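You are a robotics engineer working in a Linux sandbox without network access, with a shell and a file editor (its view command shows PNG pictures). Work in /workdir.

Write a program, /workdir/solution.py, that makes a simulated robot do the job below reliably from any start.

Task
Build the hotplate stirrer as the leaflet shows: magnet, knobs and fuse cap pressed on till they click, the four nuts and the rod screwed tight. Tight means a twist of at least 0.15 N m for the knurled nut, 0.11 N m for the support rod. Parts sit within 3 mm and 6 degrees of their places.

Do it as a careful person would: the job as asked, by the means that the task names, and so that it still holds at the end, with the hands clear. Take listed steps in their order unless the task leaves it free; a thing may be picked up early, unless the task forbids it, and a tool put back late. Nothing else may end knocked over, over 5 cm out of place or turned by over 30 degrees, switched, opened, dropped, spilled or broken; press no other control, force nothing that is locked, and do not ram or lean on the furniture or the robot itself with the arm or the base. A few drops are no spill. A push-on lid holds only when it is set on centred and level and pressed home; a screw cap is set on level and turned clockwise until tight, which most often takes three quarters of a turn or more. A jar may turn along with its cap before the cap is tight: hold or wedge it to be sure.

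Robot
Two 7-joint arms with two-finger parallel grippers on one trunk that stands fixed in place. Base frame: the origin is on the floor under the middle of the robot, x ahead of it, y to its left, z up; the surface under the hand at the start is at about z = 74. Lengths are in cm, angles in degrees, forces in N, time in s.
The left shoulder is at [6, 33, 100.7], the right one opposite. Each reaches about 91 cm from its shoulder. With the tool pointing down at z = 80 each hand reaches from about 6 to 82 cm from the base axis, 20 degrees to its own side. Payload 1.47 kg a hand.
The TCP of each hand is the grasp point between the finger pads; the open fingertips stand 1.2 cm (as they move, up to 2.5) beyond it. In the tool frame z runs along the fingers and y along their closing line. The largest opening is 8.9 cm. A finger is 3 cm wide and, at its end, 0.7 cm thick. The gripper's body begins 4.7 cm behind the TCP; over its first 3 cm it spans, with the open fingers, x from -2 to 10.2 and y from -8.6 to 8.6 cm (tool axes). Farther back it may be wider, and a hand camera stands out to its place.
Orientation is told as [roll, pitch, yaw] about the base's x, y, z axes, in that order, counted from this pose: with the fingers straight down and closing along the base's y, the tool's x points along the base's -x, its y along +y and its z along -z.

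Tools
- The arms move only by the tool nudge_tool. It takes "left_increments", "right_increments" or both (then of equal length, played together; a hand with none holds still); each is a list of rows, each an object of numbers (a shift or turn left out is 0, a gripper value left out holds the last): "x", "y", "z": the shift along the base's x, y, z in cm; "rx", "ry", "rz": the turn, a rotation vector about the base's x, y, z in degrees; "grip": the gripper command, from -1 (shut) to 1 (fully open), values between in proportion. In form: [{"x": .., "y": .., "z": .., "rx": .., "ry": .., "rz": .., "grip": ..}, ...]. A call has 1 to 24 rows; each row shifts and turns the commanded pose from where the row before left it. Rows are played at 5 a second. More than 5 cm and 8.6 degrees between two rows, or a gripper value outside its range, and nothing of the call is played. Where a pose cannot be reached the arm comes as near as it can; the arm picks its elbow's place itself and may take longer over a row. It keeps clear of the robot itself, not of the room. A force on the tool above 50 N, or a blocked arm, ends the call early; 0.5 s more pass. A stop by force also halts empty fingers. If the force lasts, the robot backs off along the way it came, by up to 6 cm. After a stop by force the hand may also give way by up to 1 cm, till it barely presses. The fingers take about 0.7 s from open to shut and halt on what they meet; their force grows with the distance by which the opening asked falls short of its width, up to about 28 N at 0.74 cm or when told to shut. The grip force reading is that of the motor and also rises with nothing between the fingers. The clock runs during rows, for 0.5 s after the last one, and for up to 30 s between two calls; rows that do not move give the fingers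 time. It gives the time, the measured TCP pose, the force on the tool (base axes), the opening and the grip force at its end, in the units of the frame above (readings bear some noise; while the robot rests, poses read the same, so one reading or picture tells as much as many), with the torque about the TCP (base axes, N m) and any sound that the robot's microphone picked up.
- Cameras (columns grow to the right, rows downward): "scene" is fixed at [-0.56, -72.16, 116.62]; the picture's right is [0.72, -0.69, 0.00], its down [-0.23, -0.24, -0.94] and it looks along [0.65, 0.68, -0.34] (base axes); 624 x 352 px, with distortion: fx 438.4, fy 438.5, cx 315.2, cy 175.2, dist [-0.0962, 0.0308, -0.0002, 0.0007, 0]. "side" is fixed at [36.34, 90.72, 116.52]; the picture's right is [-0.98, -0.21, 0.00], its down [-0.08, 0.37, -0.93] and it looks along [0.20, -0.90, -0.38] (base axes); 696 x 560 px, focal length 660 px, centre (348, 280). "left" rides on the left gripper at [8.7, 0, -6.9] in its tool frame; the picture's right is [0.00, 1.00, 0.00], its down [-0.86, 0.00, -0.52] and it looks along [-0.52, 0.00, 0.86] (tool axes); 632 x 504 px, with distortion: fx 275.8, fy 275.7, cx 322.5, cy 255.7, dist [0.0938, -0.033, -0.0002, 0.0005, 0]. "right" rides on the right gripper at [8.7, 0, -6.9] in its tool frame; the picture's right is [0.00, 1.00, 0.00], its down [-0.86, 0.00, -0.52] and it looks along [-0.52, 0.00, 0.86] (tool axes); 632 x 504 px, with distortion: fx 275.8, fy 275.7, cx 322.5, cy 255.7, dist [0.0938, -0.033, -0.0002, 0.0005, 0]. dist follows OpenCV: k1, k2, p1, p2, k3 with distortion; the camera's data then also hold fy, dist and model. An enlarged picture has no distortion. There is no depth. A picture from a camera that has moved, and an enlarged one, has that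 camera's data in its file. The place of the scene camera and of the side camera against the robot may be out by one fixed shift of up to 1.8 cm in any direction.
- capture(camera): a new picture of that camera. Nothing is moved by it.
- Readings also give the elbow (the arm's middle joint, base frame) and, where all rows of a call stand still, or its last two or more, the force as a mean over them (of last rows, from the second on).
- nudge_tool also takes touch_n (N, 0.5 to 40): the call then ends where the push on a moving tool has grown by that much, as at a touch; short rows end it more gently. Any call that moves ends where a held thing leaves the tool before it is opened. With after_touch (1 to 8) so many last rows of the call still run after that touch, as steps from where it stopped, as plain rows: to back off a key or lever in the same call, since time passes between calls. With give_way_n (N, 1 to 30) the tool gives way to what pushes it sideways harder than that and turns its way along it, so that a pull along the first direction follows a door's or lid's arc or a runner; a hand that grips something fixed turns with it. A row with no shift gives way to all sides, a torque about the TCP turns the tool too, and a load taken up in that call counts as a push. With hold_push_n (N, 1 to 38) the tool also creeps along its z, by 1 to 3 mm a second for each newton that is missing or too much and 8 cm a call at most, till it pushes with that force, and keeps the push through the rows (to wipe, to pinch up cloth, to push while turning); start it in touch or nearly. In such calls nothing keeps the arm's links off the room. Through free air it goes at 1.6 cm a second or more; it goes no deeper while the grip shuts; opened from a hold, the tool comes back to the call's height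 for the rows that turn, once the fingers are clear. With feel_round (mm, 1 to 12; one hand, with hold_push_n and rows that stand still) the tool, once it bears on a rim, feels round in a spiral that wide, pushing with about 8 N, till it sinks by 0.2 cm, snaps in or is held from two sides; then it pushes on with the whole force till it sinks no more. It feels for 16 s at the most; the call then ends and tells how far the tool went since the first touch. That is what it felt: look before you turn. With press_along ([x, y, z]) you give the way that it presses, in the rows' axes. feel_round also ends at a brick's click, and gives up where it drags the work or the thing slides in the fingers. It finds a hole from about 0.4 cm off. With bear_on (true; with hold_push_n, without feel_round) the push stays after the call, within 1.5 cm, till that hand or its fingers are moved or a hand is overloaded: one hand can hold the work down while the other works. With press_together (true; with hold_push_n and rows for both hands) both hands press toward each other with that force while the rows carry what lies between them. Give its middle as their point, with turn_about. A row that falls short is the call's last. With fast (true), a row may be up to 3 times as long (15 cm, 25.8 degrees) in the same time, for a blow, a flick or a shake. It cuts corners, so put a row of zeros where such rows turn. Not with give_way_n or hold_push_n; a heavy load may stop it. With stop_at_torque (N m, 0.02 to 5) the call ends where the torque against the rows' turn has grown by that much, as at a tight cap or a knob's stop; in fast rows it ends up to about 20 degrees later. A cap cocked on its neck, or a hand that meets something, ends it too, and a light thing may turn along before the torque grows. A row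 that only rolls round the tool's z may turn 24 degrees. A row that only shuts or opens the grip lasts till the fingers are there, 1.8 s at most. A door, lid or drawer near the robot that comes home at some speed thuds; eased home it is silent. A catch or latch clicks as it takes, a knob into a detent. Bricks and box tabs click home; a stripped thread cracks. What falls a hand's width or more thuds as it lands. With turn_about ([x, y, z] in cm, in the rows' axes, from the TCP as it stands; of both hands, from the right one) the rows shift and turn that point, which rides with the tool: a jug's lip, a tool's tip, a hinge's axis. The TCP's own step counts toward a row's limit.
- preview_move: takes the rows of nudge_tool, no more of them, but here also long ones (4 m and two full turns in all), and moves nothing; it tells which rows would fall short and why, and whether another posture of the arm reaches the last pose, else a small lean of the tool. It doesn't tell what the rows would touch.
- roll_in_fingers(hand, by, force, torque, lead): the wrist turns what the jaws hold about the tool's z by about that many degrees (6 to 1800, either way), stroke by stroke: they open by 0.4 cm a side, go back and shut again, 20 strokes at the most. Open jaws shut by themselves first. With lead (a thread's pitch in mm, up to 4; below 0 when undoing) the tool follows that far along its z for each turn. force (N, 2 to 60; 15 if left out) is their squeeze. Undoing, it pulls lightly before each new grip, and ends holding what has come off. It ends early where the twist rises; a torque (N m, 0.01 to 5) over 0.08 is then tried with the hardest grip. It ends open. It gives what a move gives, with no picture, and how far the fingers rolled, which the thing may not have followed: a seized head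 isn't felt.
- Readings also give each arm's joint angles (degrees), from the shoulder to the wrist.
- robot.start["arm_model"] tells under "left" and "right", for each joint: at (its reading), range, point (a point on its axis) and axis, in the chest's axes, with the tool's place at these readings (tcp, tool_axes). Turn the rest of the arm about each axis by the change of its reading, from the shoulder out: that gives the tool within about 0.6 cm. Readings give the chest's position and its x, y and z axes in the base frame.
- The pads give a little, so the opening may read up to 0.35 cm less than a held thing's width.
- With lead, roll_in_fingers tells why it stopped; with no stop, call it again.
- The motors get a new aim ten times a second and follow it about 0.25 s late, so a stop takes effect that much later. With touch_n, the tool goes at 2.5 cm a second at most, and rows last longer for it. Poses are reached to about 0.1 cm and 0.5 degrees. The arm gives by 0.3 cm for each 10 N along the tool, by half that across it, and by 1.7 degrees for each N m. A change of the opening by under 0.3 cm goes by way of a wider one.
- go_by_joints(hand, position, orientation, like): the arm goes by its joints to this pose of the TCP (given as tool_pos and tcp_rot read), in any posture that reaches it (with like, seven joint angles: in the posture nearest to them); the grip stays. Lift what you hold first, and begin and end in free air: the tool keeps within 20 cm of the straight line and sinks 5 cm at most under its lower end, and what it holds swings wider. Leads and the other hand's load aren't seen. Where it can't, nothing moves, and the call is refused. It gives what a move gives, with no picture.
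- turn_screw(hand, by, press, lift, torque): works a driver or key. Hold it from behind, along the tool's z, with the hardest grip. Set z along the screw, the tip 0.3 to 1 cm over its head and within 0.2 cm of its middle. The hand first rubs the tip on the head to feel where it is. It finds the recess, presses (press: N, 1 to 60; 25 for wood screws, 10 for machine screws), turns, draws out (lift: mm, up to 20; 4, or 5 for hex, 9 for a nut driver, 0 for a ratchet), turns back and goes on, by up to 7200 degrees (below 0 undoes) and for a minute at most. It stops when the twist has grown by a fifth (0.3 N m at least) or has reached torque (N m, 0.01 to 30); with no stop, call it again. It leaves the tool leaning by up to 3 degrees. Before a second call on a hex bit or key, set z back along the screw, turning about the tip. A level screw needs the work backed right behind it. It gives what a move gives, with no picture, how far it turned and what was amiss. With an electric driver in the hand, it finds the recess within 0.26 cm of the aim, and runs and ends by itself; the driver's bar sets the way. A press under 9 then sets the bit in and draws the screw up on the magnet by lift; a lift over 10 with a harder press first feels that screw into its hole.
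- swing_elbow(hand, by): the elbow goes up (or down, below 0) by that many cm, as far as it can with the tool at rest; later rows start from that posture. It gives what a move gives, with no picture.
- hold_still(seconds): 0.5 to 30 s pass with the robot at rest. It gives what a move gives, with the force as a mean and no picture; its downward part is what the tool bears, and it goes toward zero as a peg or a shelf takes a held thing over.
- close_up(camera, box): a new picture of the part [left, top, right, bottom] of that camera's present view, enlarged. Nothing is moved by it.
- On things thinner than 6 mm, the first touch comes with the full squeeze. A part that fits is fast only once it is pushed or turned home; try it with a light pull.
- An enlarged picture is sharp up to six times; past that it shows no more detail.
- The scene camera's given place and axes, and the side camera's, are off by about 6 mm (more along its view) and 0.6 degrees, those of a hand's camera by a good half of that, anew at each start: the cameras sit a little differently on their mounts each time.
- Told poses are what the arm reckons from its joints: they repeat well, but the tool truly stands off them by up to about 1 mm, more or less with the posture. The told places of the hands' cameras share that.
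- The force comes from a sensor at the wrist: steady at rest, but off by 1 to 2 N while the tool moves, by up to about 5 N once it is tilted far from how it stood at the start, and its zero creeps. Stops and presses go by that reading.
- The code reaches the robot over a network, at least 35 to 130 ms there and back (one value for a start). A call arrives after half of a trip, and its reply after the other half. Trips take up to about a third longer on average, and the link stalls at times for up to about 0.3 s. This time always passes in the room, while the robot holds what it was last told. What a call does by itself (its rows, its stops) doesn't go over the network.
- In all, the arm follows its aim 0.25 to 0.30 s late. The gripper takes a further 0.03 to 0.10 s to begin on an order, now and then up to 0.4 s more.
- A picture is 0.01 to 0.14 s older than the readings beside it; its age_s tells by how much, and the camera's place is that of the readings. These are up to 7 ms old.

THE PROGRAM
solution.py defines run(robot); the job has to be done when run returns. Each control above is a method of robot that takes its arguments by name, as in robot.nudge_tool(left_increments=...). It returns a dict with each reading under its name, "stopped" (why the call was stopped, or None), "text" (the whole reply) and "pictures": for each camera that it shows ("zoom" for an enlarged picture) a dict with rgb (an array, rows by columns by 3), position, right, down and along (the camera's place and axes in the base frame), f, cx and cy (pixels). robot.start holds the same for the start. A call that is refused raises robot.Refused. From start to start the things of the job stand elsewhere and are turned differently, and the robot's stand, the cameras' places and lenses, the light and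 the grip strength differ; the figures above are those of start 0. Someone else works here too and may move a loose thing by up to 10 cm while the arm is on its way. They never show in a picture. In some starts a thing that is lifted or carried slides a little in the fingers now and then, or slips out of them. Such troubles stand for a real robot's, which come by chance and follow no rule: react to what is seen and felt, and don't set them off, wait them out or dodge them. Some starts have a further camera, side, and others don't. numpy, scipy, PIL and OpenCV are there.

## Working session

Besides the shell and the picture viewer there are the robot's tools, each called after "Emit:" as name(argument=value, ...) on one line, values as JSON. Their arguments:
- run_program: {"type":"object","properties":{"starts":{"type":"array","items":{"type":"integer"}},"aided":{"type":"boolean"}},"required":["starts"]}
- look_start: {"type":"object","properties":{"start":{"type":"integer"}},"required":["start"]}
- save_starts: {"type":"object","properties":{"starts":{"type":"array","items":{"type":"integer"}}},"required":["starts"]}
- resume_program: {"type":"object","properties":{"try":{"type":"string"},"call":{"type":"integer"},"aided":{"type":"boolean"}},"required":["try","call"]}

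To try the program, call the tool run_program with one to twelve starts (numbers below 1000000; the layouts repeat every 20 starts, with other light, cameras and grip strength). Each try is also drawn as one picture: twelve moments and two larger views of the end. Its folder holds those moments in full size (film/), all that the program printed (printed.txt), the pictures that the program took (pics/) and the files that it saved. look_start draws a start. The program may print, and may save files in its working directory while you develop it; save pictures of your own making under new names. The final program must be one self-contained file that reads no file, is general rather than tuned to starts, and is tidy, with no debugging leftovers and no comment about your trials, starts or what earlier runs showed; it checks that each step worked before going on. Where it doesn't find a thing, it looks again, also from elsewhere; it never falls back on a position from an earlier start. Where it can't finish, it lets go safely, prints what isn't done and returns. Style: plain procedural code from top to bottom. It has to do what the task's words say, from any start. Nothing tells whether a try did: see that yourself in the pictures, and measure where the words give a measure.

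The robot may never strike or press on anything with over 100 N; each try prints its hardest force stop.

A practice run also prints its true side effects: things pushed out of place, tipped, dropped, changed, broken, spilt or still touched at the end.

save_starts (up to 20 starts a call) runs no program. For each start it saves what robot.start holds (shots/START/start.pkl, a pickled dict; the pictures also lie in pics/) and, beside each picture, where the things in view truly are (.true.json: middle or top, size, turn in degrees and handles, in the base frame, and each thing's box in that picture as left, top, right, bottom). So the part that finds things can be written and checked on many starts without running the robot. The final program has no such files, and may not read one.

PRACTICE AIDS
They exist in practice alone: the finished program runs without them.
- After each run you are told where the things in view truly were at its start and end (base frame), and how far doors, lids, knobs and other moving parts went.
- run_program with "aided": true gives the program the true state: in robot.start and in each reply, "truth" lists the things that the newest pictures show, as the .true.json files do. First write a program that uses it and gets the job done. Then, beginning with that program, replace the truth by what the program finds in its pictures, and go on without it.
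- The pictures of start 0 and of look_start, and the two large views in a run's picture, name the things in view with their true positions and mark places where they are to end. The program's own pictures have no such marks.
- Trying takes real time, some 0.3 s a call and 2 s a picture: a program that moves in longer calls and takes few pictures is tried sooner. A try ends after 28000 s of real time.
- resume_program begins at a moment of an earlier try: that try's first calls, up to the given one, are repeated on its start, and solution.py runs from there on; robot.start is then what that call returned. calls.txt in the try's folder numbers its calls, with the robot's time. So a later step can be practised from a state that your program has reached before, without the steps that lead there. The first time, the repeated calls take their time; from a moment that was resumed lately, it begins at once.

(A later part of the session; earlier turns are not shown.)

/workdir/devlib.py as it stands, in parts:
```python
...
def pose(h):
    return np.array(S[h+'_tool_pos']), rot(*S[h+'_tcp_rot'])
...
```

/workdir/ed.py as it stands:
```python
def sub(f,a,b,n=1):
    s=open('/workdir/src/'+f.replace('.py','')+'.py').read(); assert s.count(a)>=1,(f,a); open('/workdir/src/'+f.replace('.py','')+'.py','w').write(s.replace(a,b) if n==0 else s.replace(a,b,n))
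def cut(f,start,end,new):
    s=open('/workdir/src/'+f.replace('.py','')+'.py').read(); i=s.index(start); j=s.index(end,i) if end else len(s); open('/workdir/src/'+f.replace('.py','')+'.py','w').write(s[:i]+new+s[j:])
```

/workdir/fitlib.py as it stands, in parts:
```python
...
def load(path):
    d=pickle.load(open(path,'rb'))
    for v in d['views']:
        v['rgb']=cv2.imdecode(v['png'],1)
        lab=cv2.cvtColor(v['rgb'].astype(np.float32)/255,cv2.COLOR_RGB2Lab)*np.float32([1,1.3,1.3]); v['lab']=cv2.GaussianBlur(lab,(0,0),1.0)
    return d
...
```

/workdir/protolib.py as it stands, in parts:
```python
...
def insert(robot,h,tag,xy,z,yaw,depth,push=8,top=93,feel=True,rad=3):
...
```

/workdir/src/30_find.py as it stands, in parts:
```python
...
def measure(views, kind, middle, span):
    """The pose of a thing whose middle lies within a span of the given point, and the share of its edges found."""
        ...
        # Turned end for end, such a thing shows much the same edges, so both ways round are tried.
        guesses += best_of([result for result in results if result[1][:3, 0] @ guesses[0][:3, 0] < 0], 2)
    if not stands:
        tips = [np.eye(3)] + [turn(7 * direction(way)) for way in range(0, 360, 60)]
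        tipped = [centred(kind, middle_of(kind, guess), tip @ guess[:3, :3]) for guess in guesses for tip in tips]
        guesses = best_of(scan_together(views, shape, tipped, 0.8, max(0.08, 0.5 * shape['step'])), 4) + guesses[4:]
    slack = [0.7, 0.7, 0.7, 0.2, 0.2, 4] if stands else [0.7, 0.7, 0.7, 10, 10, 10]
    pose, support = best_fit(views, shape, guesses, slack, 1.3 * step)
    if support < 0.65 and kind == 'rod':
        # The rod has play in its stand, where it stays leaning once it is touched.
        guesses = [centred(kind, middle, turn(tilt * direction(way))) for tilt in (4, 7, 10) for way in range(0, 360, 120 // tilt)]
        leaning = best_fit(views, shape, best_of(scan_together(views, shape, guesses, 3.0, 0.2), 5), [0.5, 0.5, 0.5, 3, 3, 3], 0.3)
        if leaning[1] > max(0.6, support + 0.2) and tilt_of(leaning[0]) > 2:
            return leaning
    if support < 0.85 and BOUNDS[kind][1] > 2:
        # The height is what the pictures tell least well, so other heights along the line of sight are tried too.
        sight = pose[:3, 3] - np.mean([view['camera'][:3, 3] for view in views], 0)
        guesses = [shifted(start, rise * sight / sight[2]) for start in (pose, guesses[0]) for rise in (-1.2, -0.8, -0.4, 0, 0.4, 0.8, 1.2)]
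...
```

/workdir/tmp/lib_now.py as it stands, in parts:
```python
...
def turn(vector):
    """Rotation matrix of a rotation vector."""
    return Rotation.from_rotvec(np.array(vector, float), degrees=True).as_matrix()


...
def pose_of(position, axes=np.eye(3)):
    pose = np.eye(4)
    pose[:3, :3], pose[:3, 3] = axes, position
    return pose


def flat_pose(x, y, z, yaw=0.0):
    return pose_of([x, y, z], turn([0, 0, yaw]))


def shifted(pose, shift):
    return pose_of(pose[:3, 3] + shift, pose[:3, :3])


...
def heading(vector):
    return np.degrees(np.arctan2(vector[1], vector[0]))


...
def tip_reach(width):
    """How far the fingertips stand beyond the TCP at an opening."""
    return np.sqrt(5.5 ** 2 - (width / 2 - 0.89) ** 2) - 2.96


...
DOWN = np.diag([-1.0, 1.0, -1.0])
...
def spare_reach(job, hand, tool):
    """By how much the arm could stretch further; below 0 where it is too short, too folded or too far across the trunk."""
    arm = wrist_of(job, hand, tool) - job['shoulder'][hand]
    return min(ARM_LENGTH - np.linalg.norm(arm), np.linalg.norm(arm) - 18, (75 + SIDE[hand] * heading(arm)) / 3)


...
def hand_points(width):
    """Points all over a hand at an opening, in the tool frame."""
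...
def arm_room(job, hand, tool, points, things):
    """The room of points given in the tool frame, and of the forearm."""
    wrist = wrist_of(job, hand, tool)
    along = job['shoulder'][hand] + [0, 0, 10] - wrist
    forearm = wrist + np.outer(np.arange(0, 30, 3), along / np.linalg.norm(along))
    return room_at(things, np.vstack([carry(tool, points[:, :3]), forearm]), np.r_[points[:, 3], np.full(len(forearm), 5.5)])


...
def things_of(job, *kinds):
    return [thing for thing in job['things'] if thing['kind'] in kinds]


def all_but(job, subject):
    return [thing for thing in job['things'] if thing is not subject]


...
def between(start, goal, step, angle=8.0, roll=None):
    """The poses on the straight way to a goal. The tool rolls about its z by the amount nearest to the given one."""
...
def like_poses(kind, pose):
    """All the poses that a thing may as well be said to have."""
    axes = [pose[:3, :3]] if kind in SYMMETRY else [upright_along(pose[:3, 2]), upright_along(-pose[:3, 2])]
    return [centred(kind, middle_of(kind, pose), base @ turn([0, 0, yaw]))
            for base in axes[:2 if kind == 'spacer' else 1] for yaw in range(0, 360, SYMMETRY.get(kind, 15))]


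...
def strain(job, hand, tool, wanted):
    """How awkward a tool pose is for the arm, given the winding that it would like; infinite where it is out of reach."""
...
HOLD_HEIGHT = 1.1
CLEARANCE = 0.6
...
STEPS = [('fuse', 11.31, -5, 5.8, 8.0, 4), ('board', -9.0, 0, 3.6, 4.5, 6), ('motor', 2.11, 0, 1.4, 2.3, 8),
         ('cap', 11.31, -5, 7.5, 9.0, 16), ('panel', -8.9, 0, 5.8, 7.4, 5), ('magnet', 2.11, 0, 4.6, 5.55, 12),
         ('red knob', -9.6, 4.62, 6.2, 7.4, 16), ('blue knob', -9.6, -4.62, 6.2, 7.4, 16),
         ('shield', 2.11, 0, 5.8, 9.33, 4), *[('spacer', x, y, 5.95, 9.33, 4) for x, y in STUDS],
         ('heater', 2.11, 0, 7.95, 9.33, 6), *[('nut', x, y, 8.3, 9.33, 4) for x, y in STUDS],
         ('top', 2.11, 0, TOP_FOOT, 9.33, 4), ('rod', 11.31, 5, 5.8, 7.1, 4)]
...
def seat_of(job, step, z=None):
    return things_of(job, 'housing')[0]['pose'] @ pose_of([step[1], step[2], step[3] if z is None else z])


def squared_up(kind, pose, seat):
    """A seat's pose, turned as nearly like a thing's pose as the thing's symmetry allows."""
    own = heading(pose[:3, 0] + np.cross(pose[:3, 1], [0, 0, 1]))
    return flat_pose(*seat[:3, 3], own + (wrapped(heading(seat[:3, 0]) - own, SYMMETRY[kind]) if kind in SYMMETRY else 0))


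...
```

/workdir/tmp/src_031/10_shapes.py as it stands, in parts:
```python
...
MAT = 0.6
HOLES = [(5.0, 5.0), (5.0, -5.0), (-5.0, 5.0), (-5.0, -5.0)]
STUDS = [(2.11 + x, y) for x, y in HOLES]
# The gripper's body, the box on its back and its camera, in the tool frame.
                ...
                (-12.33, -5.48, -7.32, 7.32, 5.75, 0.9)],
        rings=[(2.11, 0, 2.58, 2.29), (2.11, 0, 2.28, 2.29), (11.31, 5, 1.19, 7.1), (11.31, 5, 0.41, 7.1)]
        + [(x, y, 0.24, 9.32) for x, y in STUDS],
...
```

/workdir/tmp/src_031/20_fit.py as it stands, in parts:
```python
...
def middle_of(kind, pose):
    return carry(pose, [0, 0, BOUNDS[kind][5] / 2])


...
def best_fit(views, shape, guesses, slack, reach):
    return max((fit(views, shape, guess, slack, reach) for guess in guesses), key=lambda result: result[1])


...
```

```bash
cd /workdir && cat > tmp/t_way3.py <<'E'
import sys, glob, pickle, time
sys.path.insert(0,'tmp')
from lib_now import *
np.set_printoptions(precision=2, suppress=True, linewidth=220)
for run in ('031_start1028','031_start1031'):
    job=pickle.load(open(glob.glob('runs/%s/job_*_top.pkl'%run)[0],'rb'))
    plate=things_of(job,'top')[0]; plate['pose'][2,3]=76.2
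    seat=seat_of(job,STEPS[18])
    start=min(like_poses('top', plate['pose']), key=lambda pose: abs(heading(pose[:3, 0])))
    seat=squared_up('top',start,seat)
    things=all_but(job,plate)
    hand='right'; side=-1; points=hand_points(0)
    hover = shifted(seat, [0, 0, 3.0])
    raised = flat_pose(start[0, 3], start[1, 3], hover[2, 3] + 0.5, heading(start[:3, 0]))
    share,aside=1.0,-2
    corners = [start, raised, shifted(hover, [share * (start[0, 3] - seat[0, 3]), aside, 0.5]), shifted(hover, [0, aside, 0.5]), hover]
    stations = [start] + [pose for a, b in zip(corners, corners[1:]) for pose in between(a, b, 1.5)]+[seat]
    print(run)
    for forward, outward, yaw in product((0, 10, 20, 30, 40), (0, 8, 16, 25, 35, 45), (0, 180)):
        axes = turn([0, -forward, 0]) @ turn([-side * outward, 0, 0]) @ turn([0, 0, yaw]) @ DOWN
        thick, behind_tip = (1.37, 0.8) if outward < 40 else (0.7, 0)
        edge = axes @ [0, -side * np.sign(axes[1, 1]) * thick, tip_reach(0) - behind_tip]
        hold = pose_of([0, side * 6.8, HOLD_HEIGHT] - edge, axes)
        ends = [station @ shifted(hold, [0, side * CLEARANCE, -0.1]) for station in (stations[0], stations[-1])]
        tools = ends + [station @ hold for station in stations]
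        sp=min(spare_reach(job,hand,t) for t in tools)
        if sp<0.5: continue
        st=max(strain(job, hand, station @ hold, 175) for station in stations[1::2])
        rooms=[(min(arm_room(job,hand,t,points,[th]).min() for th in things),i) for i,t in enumerate(tools)]
        r,i=min(rooms)
        th=min(things,key=lambda th:arm_room(job,hand,tools[i],points,[th]).min())
        print('  ',forward,outward,yaw,'spare %.1f strain %.1f room %.2f at %d/%d %s'%(sp,st,r,i,len(tools),th['kind']))
E
python3 tmp/t_way3.py; grep -h "housing_place\|inspect.*housing" runs/031_start1028/trace.txt runs/029_start1008/trace.txt runs/031_start1031/trace.txt | cut -c1-160
```

```text
031_start1028
   10 35 0 spare 0.7 strain inf room -0.99 at 0/37 spacer
   10 35 180 spare 0.7 strain inf room 0.45 at 2/37 housing
   10 45 0 spare 1.6 strain inf room -0.95 at 0/37 nut
   10 45 180 spare 1.6 strain inf room -0.22 at 0/37 cap
   20 16 0 spare 1.0 strain inf room -1.20 at 3/37 nut
   20 16 180 spare 1.0 strain inf room 0.48 at 36/37 heater
   20 25 0 spare 2.3 strain inf room -1.15 at 2/37 housing
   20 25 180 spare 2.3 strain 1.0 room 0.04 at 2/37 housing
   20 35 0 spare 3.1 strain inf room -1.42 at 0/37 housing
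   20 35 180 spare 3.1 strain 0.7 room -0.32 at 2/37 housing
   20 45 0 spare 3.8 strain inf room -1.66 at 0/37 housing
   20 45 180 spare 3.8 strain inf room -1.01 at 0/37 cap
   30 8 0 spare 2.3 strain 1.4 room -1.12 at 0/37 nut
   30 8 180 spare 2.3 strain 1.1 room -0.30 at 0/37 nut
   30 16 0 spare 3.6 strain 1.8 room -1.24 at 3/37 spacer
   30 16 180 spare 3.6 strain 0.4 room -0.59 at 0/37 nut
   30 25 0 spare 4.6 strain inf room -1.24 at 0/37 housing
   30 25 180 spare 4.6 strain 0.3 room -0.52 at 0/37 housing
   30 35 0 spare 5.0 strain inf room -1.45 at 2/37 housing
   30 35 180 spare 5.0 strain 0.3 room -1.28 at 0/37 housing
   30 45 0 spare 5.5 strain inf room -1.55 at 2/37 housing
   30 45 180 spare 5.5 strain inf room -1.70 at 0/37 housing
   40 0 0 spare 2.8 strain 1.2 room -1.56 at 2/37 rod
   40 0 180 spare 2.8 strain 0.9 room -1.56 at 2/37 rod
   40 8 0 spare 4.4 strain 1.4 room -0.97 at 0/37 spacer
   40 8 180 spare 4.4 strain 0.4 room -1.06 at 0/37 nut
   40 16 0 spare 5.4 strain 2.0 room -1.35 at 2/37 housing
   40 16 180 spare 5.4 strain 0.4 room -1.07 at 0/37 spacer
   40 25 0 spare 6.1 strain inf room -1.39 at 0/37 housing
   40 25 180 spare 6.1 strain 0.4 room -1.18 at 3/37 nut
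   40 35 0 spare 6.2 strain inf room -1.52 at 0/37 housing
   40 35 180 spare 6.2 strain 0.4 room -1.86 at 0/37 housing
   40 45 0 spare 6.6 strain inf room -1.85 at 0/37 housing
   40 45 180 spare 6.6 strain 0.5 room -2.23 at 0/37 housing
031_start1031
   0 8 0 spare 0.8 strain inf room 0.60 at 0/36 housing
   0 8 180 spare 0.8 strain inf room 0.60 at 0/36 housing
   0 16 0 spare 3.3 strain 1.0 room -0.12 at 0/36 housing
   0 16 180 spare 3.3 strain 0.7 room -0.12 at 0/36 housing
   0 25 0 spare 5.8 strain 1.2 room -0.89 at 2/36 housing
   0 25 180 spare 5.8 strain 0.5 room -0.69 at 2/36 housing
   0 35 0 spare 8.1 strain 1.5 room -1.32 at 0/36 housing
   0 35 180 spare 8.1 strain 0.6 room -1.12 at 0/36 housing
   0 45 0 spare 9.6 strain inf room -1.33 at 0/36 housing
   0 45 180 spare 9.6 strain inf room -1.17 at 0/36 housing
   10 0 0 spare 1.5 strain 1.9 room 0.39 at 0/36 housing
   10 0 180 spare 1.5 strain 1.6 room 0.39 at 0/36 housing
   10 8 0 spare 4.1 strain 0.8 room -0.04 at 0/36 housing
   10 8 180 spare 4.1 strain 0.5 room -0.04 at 0/36 housing
   10 16 0 spare 6.4 strain 1.1 room -0.57 at 0/36 housing
   10 16 180 spare 6.4 strain 0.5 room -0.54 at 0/36 housing
   10 25 0 spare 8.7 strain 1.4 room -1.31 at 0/36 housing
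   10 25 180 spare 8.7 strain 0.5 room -1.25 at 0/36 housing
   10 35 0 spare 10.4 strain 1.8 room -1.60 at 0/36 housing
   10 35 180 spare 10.4 strain 0.6 room -1.40 at 0/36 housing
   10 45 0 spare 11.7 strain inf room -1.61 at 0/36 housing
   10 45 180 spare 11.7 strain inf room -1.49 at 0/36 housing
   20 0 0 spare 4.6 strain 0.8 room 0.07 at 0/36 housing
   20 0 180 spare 4.6 strain 0.6 room 0.07 at 0/36 housing
   20 8 0 spare 7.1 strain 0.8 room -0.49 at 0/36 housing
   20 8 180 spare 7.1 strain 0.5 room -0.49 at 0/36 housing
   20 16 0 spare 9.3 strain 1.1 room -1.15 at 0/36 housing
   20 16 180 spare 9.3 strain 0.6 room -1.08 at 0/36 housing
   20 25 0 spare 10.7 strain 1.6 room -1.23 at 2/36 housing
   20 25 180 spare 10.7 strain 0.6 room -1.28 at 2/36 housing
   20 35 0 spare 11.4 strain inf room -1.80 at 0/36 housing
   20 35 180 spare 11.4 strain 0.6 room -1.61 at 0/36 housing
   20 45 0 spare 11.8 strain inf room -1.93 at 0/36 housing
   20 45 180 spare 11.8 strain inf room -1.74 at 0/36 housing
   30 0 0 spare 7.3 strain 0.9 room -0.25 at 2/36 rod
   30 0 180 spare 7.3 strain 0.7 room -0.25 at 2/36 rod
   30 8 0 spare 8.4 strain 0.9 room -0.99 at 0/36 nut
   30 8 180 spare 8.4 strain 0.6 room -0.99 at 0/36 nut
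   30 16 0 spare 9.3 strain 1.2 room -1.30 at 0/36 housing
   30 16 180 spare 9.3 strain 0.6 room -1.20 at 0/36 housing
   30 25 0 spare 10.1 strain 1.8 room -1.51 at 0/36 housing
   30 25 180 spare 10.1 strain 0.7 room -1.41 at 0/36 housing
   30 35 0 spare 9.9 strain inf room -2.20 at 0/36 housing
   30 35 180 spare 9.9 strain 0.7 room -2.03 at 0/36 housing
   30 45 0 spare 9.6 strain inf room -2.09 at 0/36 housing
   30 45 180 spare 9.6 strain inf room -1.91 at 0/36 housing
   40 0 0 spare 7.0 strain 1.0 room -1.47 at 2/36 rod
   40 0 180 spare 7.0 strain 0.8 room -1.47 at 2/36 rod
   40 8 0 spare 7.8 strain 1.0 room -1.10 at 0/36 housing
   40 8 180 spare 7.8 strain 0.8 room -1.10 at 0/36 housing
   40 16 0 spare 8.7 strain 1.2 room -1.25 at 0/36 housing
   40 16 180 spare 8.7 strain 0.8 room -1.25 at 0/36 housing
   40 25 0 spare 8.3 strain 2.0 room -1.93 at 2/36 housing
   40 25 180 spare 8.3 strain 0.8 room -2.02 at 0/36 housing
   40 35 0 spare 8.2 strain inf room -2.33 at 0/36 housing
   40 35 180 spare 8.2 strain 0.8 room -2.36 at 0/36 housing
   40 45 0 spare 7.9 strain inf room -2.17 at 2/36 housing
   40 45 180 spare 7.9 strain 0.8 room -2.31 at 2/36 housing
[24 63 170] inspect #1 housing [57.83  2.53 78.64] yaw 5.6 tilt 0.0 support 0.61 moved [-2.03  1.99  0.4 ] 
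[24 63 170] housing_place [-2.  1.] cpu 0.3
[36 85 213] inspect #2 housing [56.1   3.14 78.66] yaw 4.4 tilt 0.0 support 0.79 moved [ 0.04 -0.03 -0.04] 
[36 85 214] housing_place [-1.  -0.5] cpu 0.2
[42 102 242] inspect #3 housing [55.82  3.13 78.39] yaw 4.3 tilt 0.0 support 0.57 moved [-0.29 -0.01 -0.26] 
[22 63 195] inspect #1 housing [57.81  2.73 78.59] yaw 5.8 tilt 0.0 support 0.70 moved [ 0.12  0.09 -0.13] 
[22 63 196] housing_place [-2.  1.] cpu 0.3
[55 129 343] inspect #2 housing [56.1   3.23 78.64] yaw 4.7 tilt 0.0 support 0.84 moved [ 0.03  0.05 -0.02] 
[55 129 344] housing_place [-1. -1.] cpu 0.2
[69 154 399] inspect #3 housing [55.01  2.16 78.64] yaw 6.2 tilt 0.0 support 0.81 moved [ 0.04  0.01 -0.06] 
[69 154 399] housing_place [0. 0.] cpu 0.1
[75 171 429] inspect #4 housing [54.94  2.08 78.71] yaw 6.2 tilt 0.0 support 0.86 moved [-0.07 -0.09  0.06] 
[22 53 153] inspect #1 housing [53.04  8.14 78.6 ] yaw 3.0 tilt 0.0 support 0.63 moved [-0.05  0.11 -0.17] 
[22 53 157] housing_place [-9. -2.] cpu 1.1
[51 113 271] inspect #3 housing [44.21  6.17 78.61] yaw 3.8 tilt 0.0 support 0.74 moved [ 0.05 -0.07 -0.15] 
[51 113 271] housing_place [0. 0.] cpu 0.3
[56 129 300] inspect #4 housing [44.04  6.25 78.67] yaw 3.5 tilt 0.0 support 0.83 moved [-0.14  0.03  0.02] 
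```

```bash
cd /workdir && sed -n 1,26p tmp/src_029/80_top.py; for r in 1020 1021 1023 1025 1026 1033 1034 1035 1038; do echo == $r; grep -v "   \. " runs/031_start$r/trace.txt | sed -n "/build_in ('top'/,/DONE top/p" | grep "plate_way\|lower_plate\|off_centre \[\|nudge_top\|TROUBLE\|DONE" | cut -c1-200; done
```

```text
# ---------------------------------------------------------------- the top plate, which is carried between both hands

SQUEEZE = 16
HOLD_HEIGHT = 1.35
CLEARANCE = 1.0
TOP_FOOT = 7.45


def side_hold(job, hand, stations, things):
    """The cost and the tool's pose, in the plate's frame, of the best way for the shut fingers to bear on their side."""
    side, points, options = SIDE[hand], hand_points(0), []
    for forward, outward, yaw in product((0, 10, 20, 30, 40, -10, -20), (0, 8, 16, 25, 35, 45), (0, 180)):
        axes = turn([0, -forward, 0]) @ turn([-side * outward, 0, 0]) @ turn([0, 0, yaw]) @ DOWN
        hold = pose_of([0, side * 6.8, HOLD_HEIGHT] - axes @ [0, -side * np.sign(axes[1, 1]) * 0.7, tip_reach(0)], axes)
        cost = abs(forward) / 20 + abs(outward - 8) / 30
        options.append((cost + max(strain(job, hand, station @ hold, 175) for station in stations[1::2]), hold))
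    for cost, hold in sorted(options, key=first):
        ends = [station @ shifted(hold, [0, side * CLEARANCE, -0.1]) for station in (stations[0], stations[-1])]
        tools = ends + [station @ hold for station in stations]
        if cost < 12 and all(spare_reach(job, hand, tool) > 1.5 and arm_room(job, hand, tool, points, things).min() > 0.25 for tool in tools):
            return cost, hold
    return np.inf, None


== 1020
[780 1446 3231] plate_way left [0.   8.39 2.56] z[ 0.   -0.14 -0.99] x[ 1. -0.  0.] right [-0.57 -8.17  2.67] z[ 0.34  0.   -0.94] x[ 0.94 -0.    0.34] cpu 1.9
[794 1482 3283] lower_plate #93 top [50.29  1.4  85.53] yaw 1.6 tilt 0.5 support 0.66 moved [0.24 0.18 0.03] 
[809 1516 3403] off_centre [-0.16  0.19  0.  ] cpu 0.6
[809 1516 3403] nudge_top top
[814 1527 3420] nudge_top top
[826 1545 3448] off_centre [-0.14  0.18  0.  ] cpu 0.7
[826 1545 3448] nudge_top top
[832 1558 3468] nudge_top top
[844 1576 3503] off_centre [-0.   -0.06  0.  ] cpu 0.7
[844 1576 3503] DONE top
== 1021
[722 1294 3004] plate_way left [0.   8.17 2.77] z[ 0.  0. -1.] x[ 1. -0.  0.] right [-0.73 -8.39  2.36] z[ 0.5   0.14 -0.86] x[ 0.87 -0.    0.5 ] cpu 1.6
[736 1326 3062] lower_plate #88 top [53.24  6.82 85.69] yaw -2.6 tilt 1.2 support 0.87 moved [0.27 0.17 0.13] 
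[751 1359 3185] off_centre [-0.16  0.06  0.  ] cpu 0.6
[751 1359 3185] nudge_top top
[763 1376 3214] off_centre [-0.06  0.06  0.  ] cpu 0.6
[763 1376 3214] DONE top
== 1023
[759 1374 3108] plate_way left [0.   8.17 2.77] z[ 0.  0. -1.] x[ 1. -0.  0.] right [-0.42 -8.58  2.25] z[ 0.33  0.28 -0.9 ] x[ 0.94 -0.    0.34] cpu 1.6
[776 1408 3172] lower_plate #82 top [43.54 13.77 85.63] yaw 2.4 tilt 0.5 support 0.82 moved [0.3  0.18 0.08] 
[791 1443 3296] off_centre [-0.05  0.24  0.  ] cpu 0.7
[791 1443 3296] nudge_top top
[803 1461 3327] off_centre [0.01 0.06 0.  ] cpu 0.7
[803 1461 3327] DONE top
== 1025
[734 1306 3107] plate_way left [0.   8.17 2.77] z[ 0.  0. -1.] x[ 1. -0.  0.] right [-0.21 -8.58  2.31] z[ 0.17  0.28 -0.95] x[ 0.98 -0.    0.17] cpu 1.3
[750 1343 3174] lower_plate #84 top [51.89  2.59 85.66] yaw 7.4 tilt 1.4 support 0.76 moved [0.32 0.06 0.14] 
[765 1379 3300] off_centre [-0.04  0.06  0.  ] cpu 0.7
[765 1379 3300] DONE top
== 1026
[749 1361 3012] plate_way left [0.   8.39 2.56] z[ 0.   -0.14 -0.99] x[ 1. -0.  0.] right [-0.61 -8.58  2.16] z[ 0.48  0.28 -0.83] x[ 0.87 -0.    0.5 ] cpu 1.4
[765 1395 3078] lower_plate #86 top [53.33  6.53 85.63] yaw -0.5 tilt 1.4 support 0.87 moved [0.33 0.22 0.08] 
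[780 1430 3201] off_centre [-0.2   0.06  0.  ] cpu 0.6
[780 1430 3201] nudge_top top
[792 1448 3228] off_centre [-0.21  0.12  0.  ] cpu 0.7
[792 1448 3228] nudge_top top
[798 1460 3246] nudge_top top
[810 1478 3279] off_centre [0.09 0.1  0.  ] cpu 0.6
[810 1478 3279] DONE top
== 1033
[810 1441 3343] plate_way left [0.   8.39 2.56] z[ 0.   -0.14 -0.99] x[ 1. -0.  0.] right [-0.73 -8.39  2.36] z[ 0.5   0.14 -0.86] x[ 0.87 -0.    0.5 ] cpu 1.9
[828 1479 3401] lower_plate #87 top [53.16 -3.15 85.81] yaw 4.6 tilt 1.4 support 0.88 moved [0.34 0.12 0.29] 
[843 1513 3522] off_centre [-0.2   0.11  0.  ] cpu 0.7
[843 1513 3522] nudge_top top
[851 1527 3542] nudge_top top
[863 1545 3570] off_centre [-0.17  0.15  0.  ] cpu 0.7
[863 1545 3570] nudge_top top
[871 1559 3592] nudge_top top
[883 1577 3624] off_centre [0.03 0.09 0.  ] cpu 0.6
[883 1577 3624] DONE top
== 1034
[776 1373 3278] plate_way left [0.   8.17 2.77] z[ 0.  0. -1.] x[ 1. -0.  0.] right [-0.   -8.39  2.56] z[ 0.    0.14 -0.99] x[ 1. -0. -0.] cpu 1.5
[791 1408 3329] lower_plate #83 top [51.52 -3.43 85.49] yaw 1.1 tilt 1.8 support 0.82 moved [ 0.19  0.25 -0.09] 
[806 1441 3438] off_centre [-0.2  -0.01  0.  ] cpu 0.7
[806 1441 3438] nudge_top top
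[817 1457 3467] off_centre [-0.11  0.    0.  ] cpu 0.6
[817 1457 3467] DONE top
== 1035
[853 1439 3124] plate_way left [0.   8.17 2.77] z[ 0.  0. -1.] x[ 1. -0.  0.] right [-0.42 -8.58  2.25] z[ 0.33  0.28 -0.9 ] x[ 0.94 -0.    0.34] cpu 1.3
[867 1470 3175] lower_plate #93 top [53.13  1.91 85.85] yaw 1.0 tilt 2.0 support 0.75 moved [0.21 0.05 0.32] 
[882 1502 3292] off_centre [-0.28 -0.02  0.  ] cpu 0.6
[882 1502 3292] nudge_top top
[894 1520 3323] off_centre [ 0.01 -0.03  0.  ] cpu 0.6
[894 1520 3323] DONE top
== 1038
[674 1205 2765] plate_way left [0.   8.17 2.77] z[ 0.  0. -1.] x[ 1. -0.  0.] right [-0.25 -8.39  2.54] z[ 0.17  0.14 -0.98] x[ 0.98 -0.    0.17] cpu 1.6
[687 1238 2861] lower_plate #83 top [53.    1.04 85.  ] yaw 4.4 tilt 6.4 support 0.42 moved [-0.05  0.15 -0.59] 
[702 1271 3017] off_centre [0.06 0.15 0.  ] cpu 0.5
[702 1271 3017] DONE top
```

```bash
cd /workdir && python3 - <<'E'
import cv2,numpy as np,glob
fs=sorted(glob.glob('runs/031_start1036/fits/00[1345]_*.jpg'))
ims=[cv2.imread(f) for f in fs]
cv2.imwrite('tmp/a.png',np.vstack([np.hstack(ims[:2]),np.hstack(ims[2:4])]))
E
for d in runs/031_* runs/029_*; do echo -n "$d "; grep -h "survey" $d/trace.txt | head -1 | grep -o "housing([-0-9,]*)" | tr '\n' ' '; grep -h "inspect.*housing" $d/trace.txt | head -1 | sed 's/.*housing//' | cut -c1-120; done; cat fitlib.py
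```

```text
runs/031_start1020 housing(56,2)  [55.95  1.98 78.59] yaw 0.0 tilt 0.0 support 0.78 moved [0.06 0.02 0.05] 
runs/031_start1021 housing(63,8)  [62.89  8.12 78.69] yaw -3.9 tilt 0.0 support 0.82 moved [ 0.17 -0.05  0.08] 
runs/031_start1023 housing(51,13)  [51.51 13.42 78.69] yaw 0.9 tilt 0.0 support 0.85 moved [ 0.04 -0.01  0.05] 
runs/031_start1025 housing(57,2)  [57.33  2.34 78.72] yaw 6.1 tilt 0.0 support 0.71 moved [-0.04  0.17  0.31] 
runs/031_start1026 housing(61,7)  [61.12  7.23 78.63] yaw -2.5 tilt 0.0 support 0.79 moved [ 0.09 -0.03  0.03] 
runs/031_start1028 housing(60,1)  [57.83  2.53 78.64] yaw 5.6 tilt 0.0 support 0.61 moved [-2.03  1.99  0.4 ] 
runs/031_start1031 housing(53,8)  [53.04  8.14 78.6 ] yaw 3.0 tilt 0.0 support 0.63 moved [-0.05  0.11 -0.17] 
runs/031_start1033 housing(62,-2)  [62.07 -2.19 78.47] yaw -176.1 tilt 0.0 support 0.59 moved [ 0.23  0.13 -0.14] 
runs/031_start1034 housing(54,-3)  [53.59 -2.79 78.64] yaw -0.3 tilt 0.0 support 0.80 moved [ 0.02 -0.04  0.06] 
runs/031_start1035 housing(62,3)  [61.83  2.93 78.5 ] yaw -1.8 tilt 0.0 support 0.66 moved [0.1  0.24 0.21] 
runs/031_start1036 housing(65,4)  [64.63  3.79 78.69] yaw -177.7 tilt 0.0 support 0.47 moved [-0.1   0.19 -0.23] 
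runs/031_start1038 housing(61,2)  [61.08  2.06 78.59] yaw 5.0 tilt 0.0 support 0.73 moved [0.07 0.01 0.01] 
runs/029_start1000 housing(56,2)  [56.01  1.99 78.64] yaw 0.1 tilt 0.0 support 0.81 moved [ 0.17  0.03 -0.  ] 
runs/029_start1002 housing(59,2)  [58.62  1.54 78.65] yaw -1.8 tilt 0.0 support 0.82 moved [-0.01 -0.02  0.06] 
runs/029_start1003 housing(51,13)  [51.38 13.43 78.62] yaw 0.8 tilt 0.0 support 0.83 moved [-0.   -0.01  0.06] 
runs/029_start1004 housing(46,-3)  [45.99 -3.04 78.64] yaw -0.1 tilt 0.0 support 0.83 moved [-0.03 -0.07  0.2 ] 
runs/029_start1007 housing(67,-7)  [67.04 -7.37 78.58] yaw 0.6 tilt 0.0 support 0.76 moved [-0.14 -0.    0.05] 
runs/029_start1008 housing(58,3)  [57.81  2.73 78.59] yaw 5.8 tilt 0.0 support 0.70 moved [ 0.12  0.09 -0.13] 
runs/029_start1009 housing(56,3)  [56.35  2.54 78.82] yaw 3.1 tilt 0.0 support 0.64 moved [-0.12 -0.06  0.15] 
runs/029_start1010 housing(55,-8)  [54.65 -8.17 78.69] yaw 0.9 tilt 0.0 support 0.84 moved [-0.04 -0.04  0.1 ] 
runs/029_start1012 housing(46,-2)  [46.35 -1.53 78.58] yaw 0.8 tilt 0.0 support 0.70 moved [ 0.11  0.06 -0.1 ] 
runs/029_start1013 housing(62,-2)  [62.01 -2.36 78.6 ] yaw -176.2 tilt 0.0 support 0.77 moved [-0.02 -0.04  0.  ] 
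runs/029_start1017 housing(58,-7)  [58.06 -6.86 78.6 ] yaw -3.3 tilt 0.0 support 0.80 moved [-0.03  0.03 -0.01] 
runs/029_start1019 housing(59,2)  [58.94  2.28 78.65] yaw -5.1 tilt 0.0 support 0.81 moved [-0.08 -0.02  0.1 ] 
import pickle, numpy as np, cv2, glob
src=''.join(open(f).read() for f in sorted(glob.glob('/workdir/src/*.py')))
exec(src)
np.set_printoptions(precision=2,suppress=True,linewidth=200)
def load(path):
    d=pickle.load(open(path,'rb'))
    for v in d['views']:
        v['rgb']=cv2.imdecode(v['png'],1)
        lab=cv2.cvtColor(v['rgb'].astype(np.float32)/255,cv2.COLOR_RGB2Lab)*np.float32([1,1.3,1.3]); v['lab']=cv2.GaussianBlur(lab,(0,0),1.0)
    return d
def draw(view,shape,pose,size=None):
    im=(255*(view['rgb']/255.)**.7).astype(np.uint8)
    P,N,_=visible_edges(view,shape,pose)
    if len(P)>=3:
        off,cl=nearest_edges(view,P,N,shape['rough']); px,sc=project(view,P)
        for p,o,c,s in zip(px,off,cl,sc):
            cv2.circle(im,tuple(int(v) for v in np.round(p*8)),9,(0,255,0) if c>.5 and abs(o)<1.3*max(shape['rough'],.8/s) else (255,0,255),-1,cv2.LINE_AA,3)
    return im if size is None else cv2.resize(im,size,interpolation=cv2.INTER_AREA)
def save(name,ims): cv2.imwrite('/workdir/tmp/'+name,np.hstack(ims)[...,::-1])
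```

View /workdir/tmp/a.png

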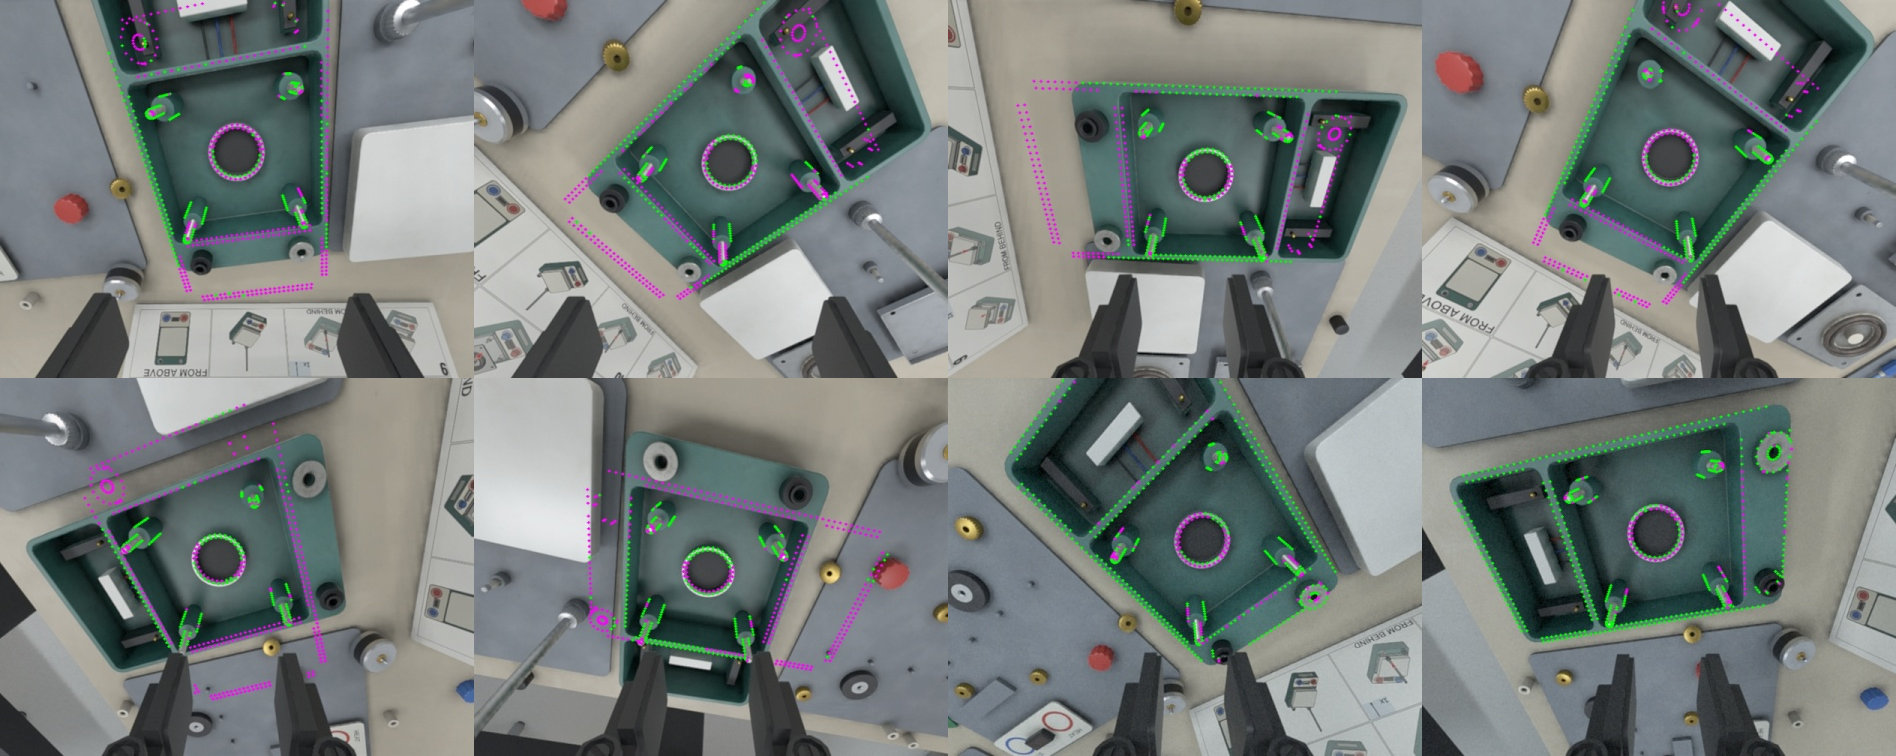

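```bash
cd /workdir && python3 - <<'E'
from ed import *
sub('30_find', """    if support < 0.65 and kind == 'rod':
""", """    if kind == 'housing':
        # Its studs look the same after each quarter turn about the motor's socket.
        turned = [pose @ flat_pose(SOCKET, 0, 0, yaw) @ pose_of([-SOCKET, 0, 0]) for yaw in range(0, 360, 90)]
        pose, support = best_fit(views, shape, turned, slack, 0.4)
    if support < 0.65 and kind == 'rod':
""")
sub('10_shapes', "HOLES = [", "SOCKET = 2.11\nHOLES = [")
sub('10_shapes', "[(2.11 + x, y) for", "[(SOCKET + x, y) for")
sub('10_shapes', "rings=[(2.11, 0, 2.58, 2.29), (2.11, 0, 2.28, 2.29),", "rings=[(SOCKET, 0, 2.58, 2.29), (SOCKET, 0, 2.28, 2.29),")
E
cat > tmp/t_h.py <<'E'
import sys; sys.path.insert(0,'/workdir')
from fitlib import *
for f in ['031_start1036/fits/001','031_start1036/fits/003','031_start1036/fits/004','031_start1028/fits/001','031_start1033/fits/001','031_start1028/fits/003','031_start1031/fits/001']:
    d=load('runs/%s.pkl'%f)
    p,s=measure(d['views'],'housing',d['guess'],2.0)
    print(f,middle_of('housing',p),'%.1f %.2f'%(heading(p[:3,0]),s),'was',middle_of('housing',d['pose']),'%.1f %.2f'%(heading(d['pose'][:3,0]),d['support']))
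E
python3 tmp/t_h.py; grep -h "inspect.* rod" runs/031_*/trace.txt runs/029_*/trace.txt | cut -c1-140; grep -n "2\.11" src/*.py | cut -c1-120
```

```text
031_start1036/fits/001 [60.48  3.62 78.67] 2.3 0.65 was [64.63  3.79 78.69] -177.7 0.47
031_start1036/fits/003 [60.46  3.7  78.69] 2.3 0.81 was [64.68  3.86 78.71] -177.7 0.53
031_start1036/fits/004 [60.46  3.77 78.66] 2.2 0.81 was [62.63  1.73 78.37] 92.1 0.40
031_start1028/fits/001 [57.83  2.55 78.62] 5.6 0.64 was [57.83  2.53 78.64] 5.6 0.61
031_start1033/fits/001 [62.1  -2.2  78.42] -176.2 0.57 was [62.07 -2.19 78.47] -176.1 0.59
031_start1028/fits/003 [55.81  3.14 78.42] 4.4 0.60 was [55.82  3.13 78.39] 4.3 0.57
031_start1031/fits/001 [53.04  8.14 78.6 ] 2.9 0.62 was [53.04  8.14 78.6 ] 3.0 0.63
[848 1583 3514] inspect #100 rod [47.53 18.28 85.42] yaw -0.0 tilt 0.0 support 0.81 moved [0.34 0.02 0.  ] 
[767 1383 3225] inspect #93 rod [54.41 23.   85.32] yaw 0.0 tilt 0.0 support 0.86 moved [-0.09 -0.02  0.22] 
[807 1468 3338] inspect #87 rod [45.27 29.35 85.3 ] yaw -0.0 tilt 0.0 support 0.84 moved [-0.09 -0.02  0.24] 
[769 1386 3311] inspect #87 rod [50.8  18.34 85.39] yaw 0.0 tilt 0.0 support 0.80 moved [0.09 0.02 0.38] 
[814 1484 3290] inspect #93 rod [55.89 23.88 85.35] yaw 0.0 tilt 0.0 support 0.84 moved [-0.01  0.04  0.42] 
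[887 1583 3635] inspect #94 rod [59.26 12.93 85.41] yaw 0.0 tilt 0.0 support 0.81 moved [-0.02  0.03 -0.12] 
[821 1463 3477] inspect #88 rod [49.01 12.6  85.38] yaw -0.0 tilt 0.0 support 0.83 moved [-0.85  0.61  0.43] 
[898 1526 3334] inspect #98 rod [53.9  17.61 85.32] yaw 0.0 tilt 0.0 support 0.77 moved [-0.16  0.26 -0.4 ] 
[706 1277 3032] inspect #86 rod [52.27 16.39 84.59] yaw -0.0 tilt 0.0 support 0.13 moved [ 0.36 -0.55 -0.28] 
[919 1702 4612] inspect #121 rod [47.58 18.28 85.3 ] yaw 0.0 tilt 0.0 support 0.80 moved [0.18 0.09 0.07] 
[861 1519 4455] inspect #101 rod [52.51 19.43 85.42] yaw -0.0 tilt 0.0 support 0.74 moved [-0.13  0.14  0.53] 
[889 1624 4434] inspect #107 rod [45.14 29.23 85.4 ] yaw 0.0 tilt 0.0 support 0.80 moved [-0.12 -0.12  0.22] 
[1032 1798 5020] inspect #114 rod [40.5  12.26 85.37] yaw 0.0 tilt 0.0 support 0.73 moved [ 0.07 -0.19  0.03] 
[930 1649 4411] inspect #89 rod [57.02  7.64 85.36] yaw 0.0 tilt 0.0 support 0.82 moved [-0.01 -0.09  0.19] 
[929 1586 4861] inspect #96 rod [50.56 17.48 85.3 ] yaw -0.0 tilt 0.0 support 0.77 moved [ 0.09 -0.04  0.08] 
[789 1433 4028] inspect #89 rod [49.79  6.52 85.31] yaw -0.0 tilt 0.0 support 0.83 moved [0.09 0.28 0.01] 
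[782 1323 3906] inspect #85 rod [38.97 12.56 85.31] yaw 0.0 tilt 0.0 support 0.84 moved [ 0.14 -0.09 -0.18] 
[807 1448 4200] inspect #96 rod [59.98 12.55 86.17] yaw 0.0 tilt 0.0 support 0.30 moved [ 0.59 -0.34  1.16] 
[826 1482 4249] inspect #97 rod [60.54 12.92 83.58] yaw -0.0 tilt 0.0 support 0.50 moved [ 0.17  0.09 -1.65] 
[851 1534 4314] inspect #98 rod [60.26 12.62 84.02] yaw 0.0 tilt 0.0 support 0.29 moved [-0.13 -0.53 -0.98] 
[870 1568 4360] inspect #99 rod [60.18 12.31 87.88] yaw -0.0 tilt 0.0 support 0.26 moved [-0.52 -0.6   3.38] 
[892 1615 4423] inspect #100 rod [61.53 11.87 88.83] yaw -0.0 tilt 0.0 support 0.25 moved [ 1.12 -0.81  4.63] 
[742 1346 3839] inspect #88 rod [48.51  8.62 85.28] yaw 0.0 tilt 0.0 support 0.85 moved [-0.01  0.07  0.21] 
[824 1462 4471] inspect #91 rod [55.06 17.85 85.26] yaw -0.0 tilt 0.0 support 0.84 moved [-0.01 -0.03 -0.04] 
src/10_shapes.py:10:SOCKET = 2.11
src/90_job.py:7:STEPS = [('fuse', 11.31, -5, 5.8, 8.0, 4), ('board', -9.0, 0, 3.6, 4.5, 6), ('motor', 2.11, 0, 1.4, 2.3,
src/90_job.py:8:         ('cap', 11.31, -5, 7.5, 9.0, 16), ('panel', -8.9, 0, 5.8, 7.4, 5), ('magnet', 2.11, 0, 4.6, 5.5
src/90_job.py:10:         ('shield', 2.11, 0, 5.8, 9.33, 4), *[('spacer', x, y, 5.95, 9.33, 4) for x, y in STUDS],
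src/90_job.py:11:         ('heater', 2.11, 0, 7.95, 9.33, 6), *[('nut', x, y, 8.3, 9.33, 4) for x, y in STUDS],
src/90_job.py:12:         ('top', 2.11, 0, TOP_FOOT, 9.33, 4), ('rod', 11.31, 5, 5.8, 7.1, 4)]
```

```bash
cd /workdir && for d in runs/031_*; do python3 - $d <<'E'
import sys,re
L=open(sys.argv[1]+'/trace.txt').read().split('\n')
for i,l in enumerate(L):
    if 'TROUBLE' in l and 'no room at the top' not in l:
        prev=[x for x in L[:i] if re.search(r'\] (lift|put_in|set_down|pick|screw_down|tighten)',x)][-2:]
        print(sys.argv[1][-4:], l[:110],' <- ',' '.join(p[:32] for p in prev))
E
done
```

```text
1020 [657 1195 2604] TROUBLE in build_in RuntimeError('the nut has left the fingers')  <-  [655 1190 2596] lift [656 1192 2599] put_in ('nut', -
1023 [334 630 1275] TROUBLE in build_in RuntimeError('the spacer cannot be taken where it is')  <-  [313 581 1149] lift [314 583 1152] put_in ('spacer',
1023 [456 830 1587] TROUBLE in build_in RuntimeError('the heater has left the fingers')  <-  [453 822 1573] lift [454 824 1576] put_in ('heater',
1026 [207 412 833] TROUBLE in build_in RuntimeError('the panel is not in its seat')  <-  [185 377 750] lift [186 378 753] put_in ('panel', -
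1028 [77 170 377] TROUBLE in build_in RuntimeError('the board has left the fingers')  <-  [75 167 369] lift [76 168 372] put_in ('board', -9
1028 [532 970 1755] TROUBLE in build_in RuntimeError('the nut has left the fingers')  <-  [530 965 1747] lift [531 967 1749] put_in ('nut', 7.
1028 [544 988 1781] TROUBLE in build_in RuntimeError('the fingers met something at the nut')  <-  [531 967 1749] put_in ('nut', 7. [542 983 1776] pick nut
1028 [553 1001 1797] TROUBLE in build_in RuntimeError('the fingers met something at the nut')  <-  [542 983 1776] pick nut [550 995 1791] pick nut
1028 [708 1268 2483] TROUBLE in build_in RuntimeError('the nut has left the fingers')  <-  [706 1265 2479] lift [707 1267 2482] put_in ('nut', -
1028 [839 1501 3140] TROUBLE in build_in RuntimeError('the fingers missed the nut')  <-  [801 1426 3020] tighten_nut [831 1486 3124] pick nut
1031 [99 208 446] TROUBLE in build_in RuntimeError('the board has left the fingers')  <-  [97 202 434] lift [98 204 438] put_in ('board', -9
1031 [174 340 677] TROUBLE in build_in RuntimeError('the fingers missed the cap')  <-  [145 296 594] put_in ('motor', 2 [165 328 663] pick cap
1033 [128 277 547] TROUBLE in build_in RuntimeError('the motor has left the fingers')  <-  [126 274 542] lift [127 275 544] put_in ('motor', 2
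1034 [486 868 1921] TROUBLE in build_in RuntimeError('the nut cannot be taken where it is')  <-  [433 771 1569] screw_down [475 853 1863] tighten_nut
1035 [379 624 1194] TROUBLE in build_in RuntimeError('the spacer cannot be taken where it is')  <-  [360 599 1143] lift [361 600 1146] put_in ('spacer',
1035 [385 633 1207] TROUBLE in build_in RuntimeError('the spacer cannot be taken where it is')  <-  [360 599 1143] lift [361 600 1146] put_in ('spacer',
1035 [391 643 1222] TROUBLE in build_in RuntimeError('the spacer cannot be taken where it is')  <-  [360 599 1143] lift [361 600 1146] put_in ('spacer',
1035 [462 766 1411] TROUBLE in build_in RuntimeError('the spacer cannot be taken where it is')  <-  [428 702 1309] lift [429 704 1312] put_in ('spacer',
1035 [468 774 1423] TROUBLE in build_in RuntimeError('the spacer cannot be taken where it is')  <-  [428 702 1309] lift [429 704 1312] put_in ('spacer',
1035 [474 782 1435] TROUBLE in build_in RuntimeError('the spacer cannot be taken where it is')  <-  [428 702 1309] lift [429 704 1312] put_in ('spacer',
1036 [49 120 240] TROUBLE in set_housing RuntimeError('the fingers met something at the housing')  <-  [38 94 194] set_down [44 104 219] pick housing
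1036 [62 147 285] TROUBLE in set_housing RuntimeError('the fingers met something at the housing')  <-  [44 104 219] pick housing [55 127 259] pick housing
1038 [256 454 923] TROUBLE in build_in RuntimeError('the shield has left the fingers')  <-  [254 449 914] lift [255 451 917] put_in ('shield', 
1038 [774 1428 3238] TROUBLE in build_in LookupError('no rod was found')  <-  [620 1098 2412] screw_down [658 1177 2694] tighten_nut
```

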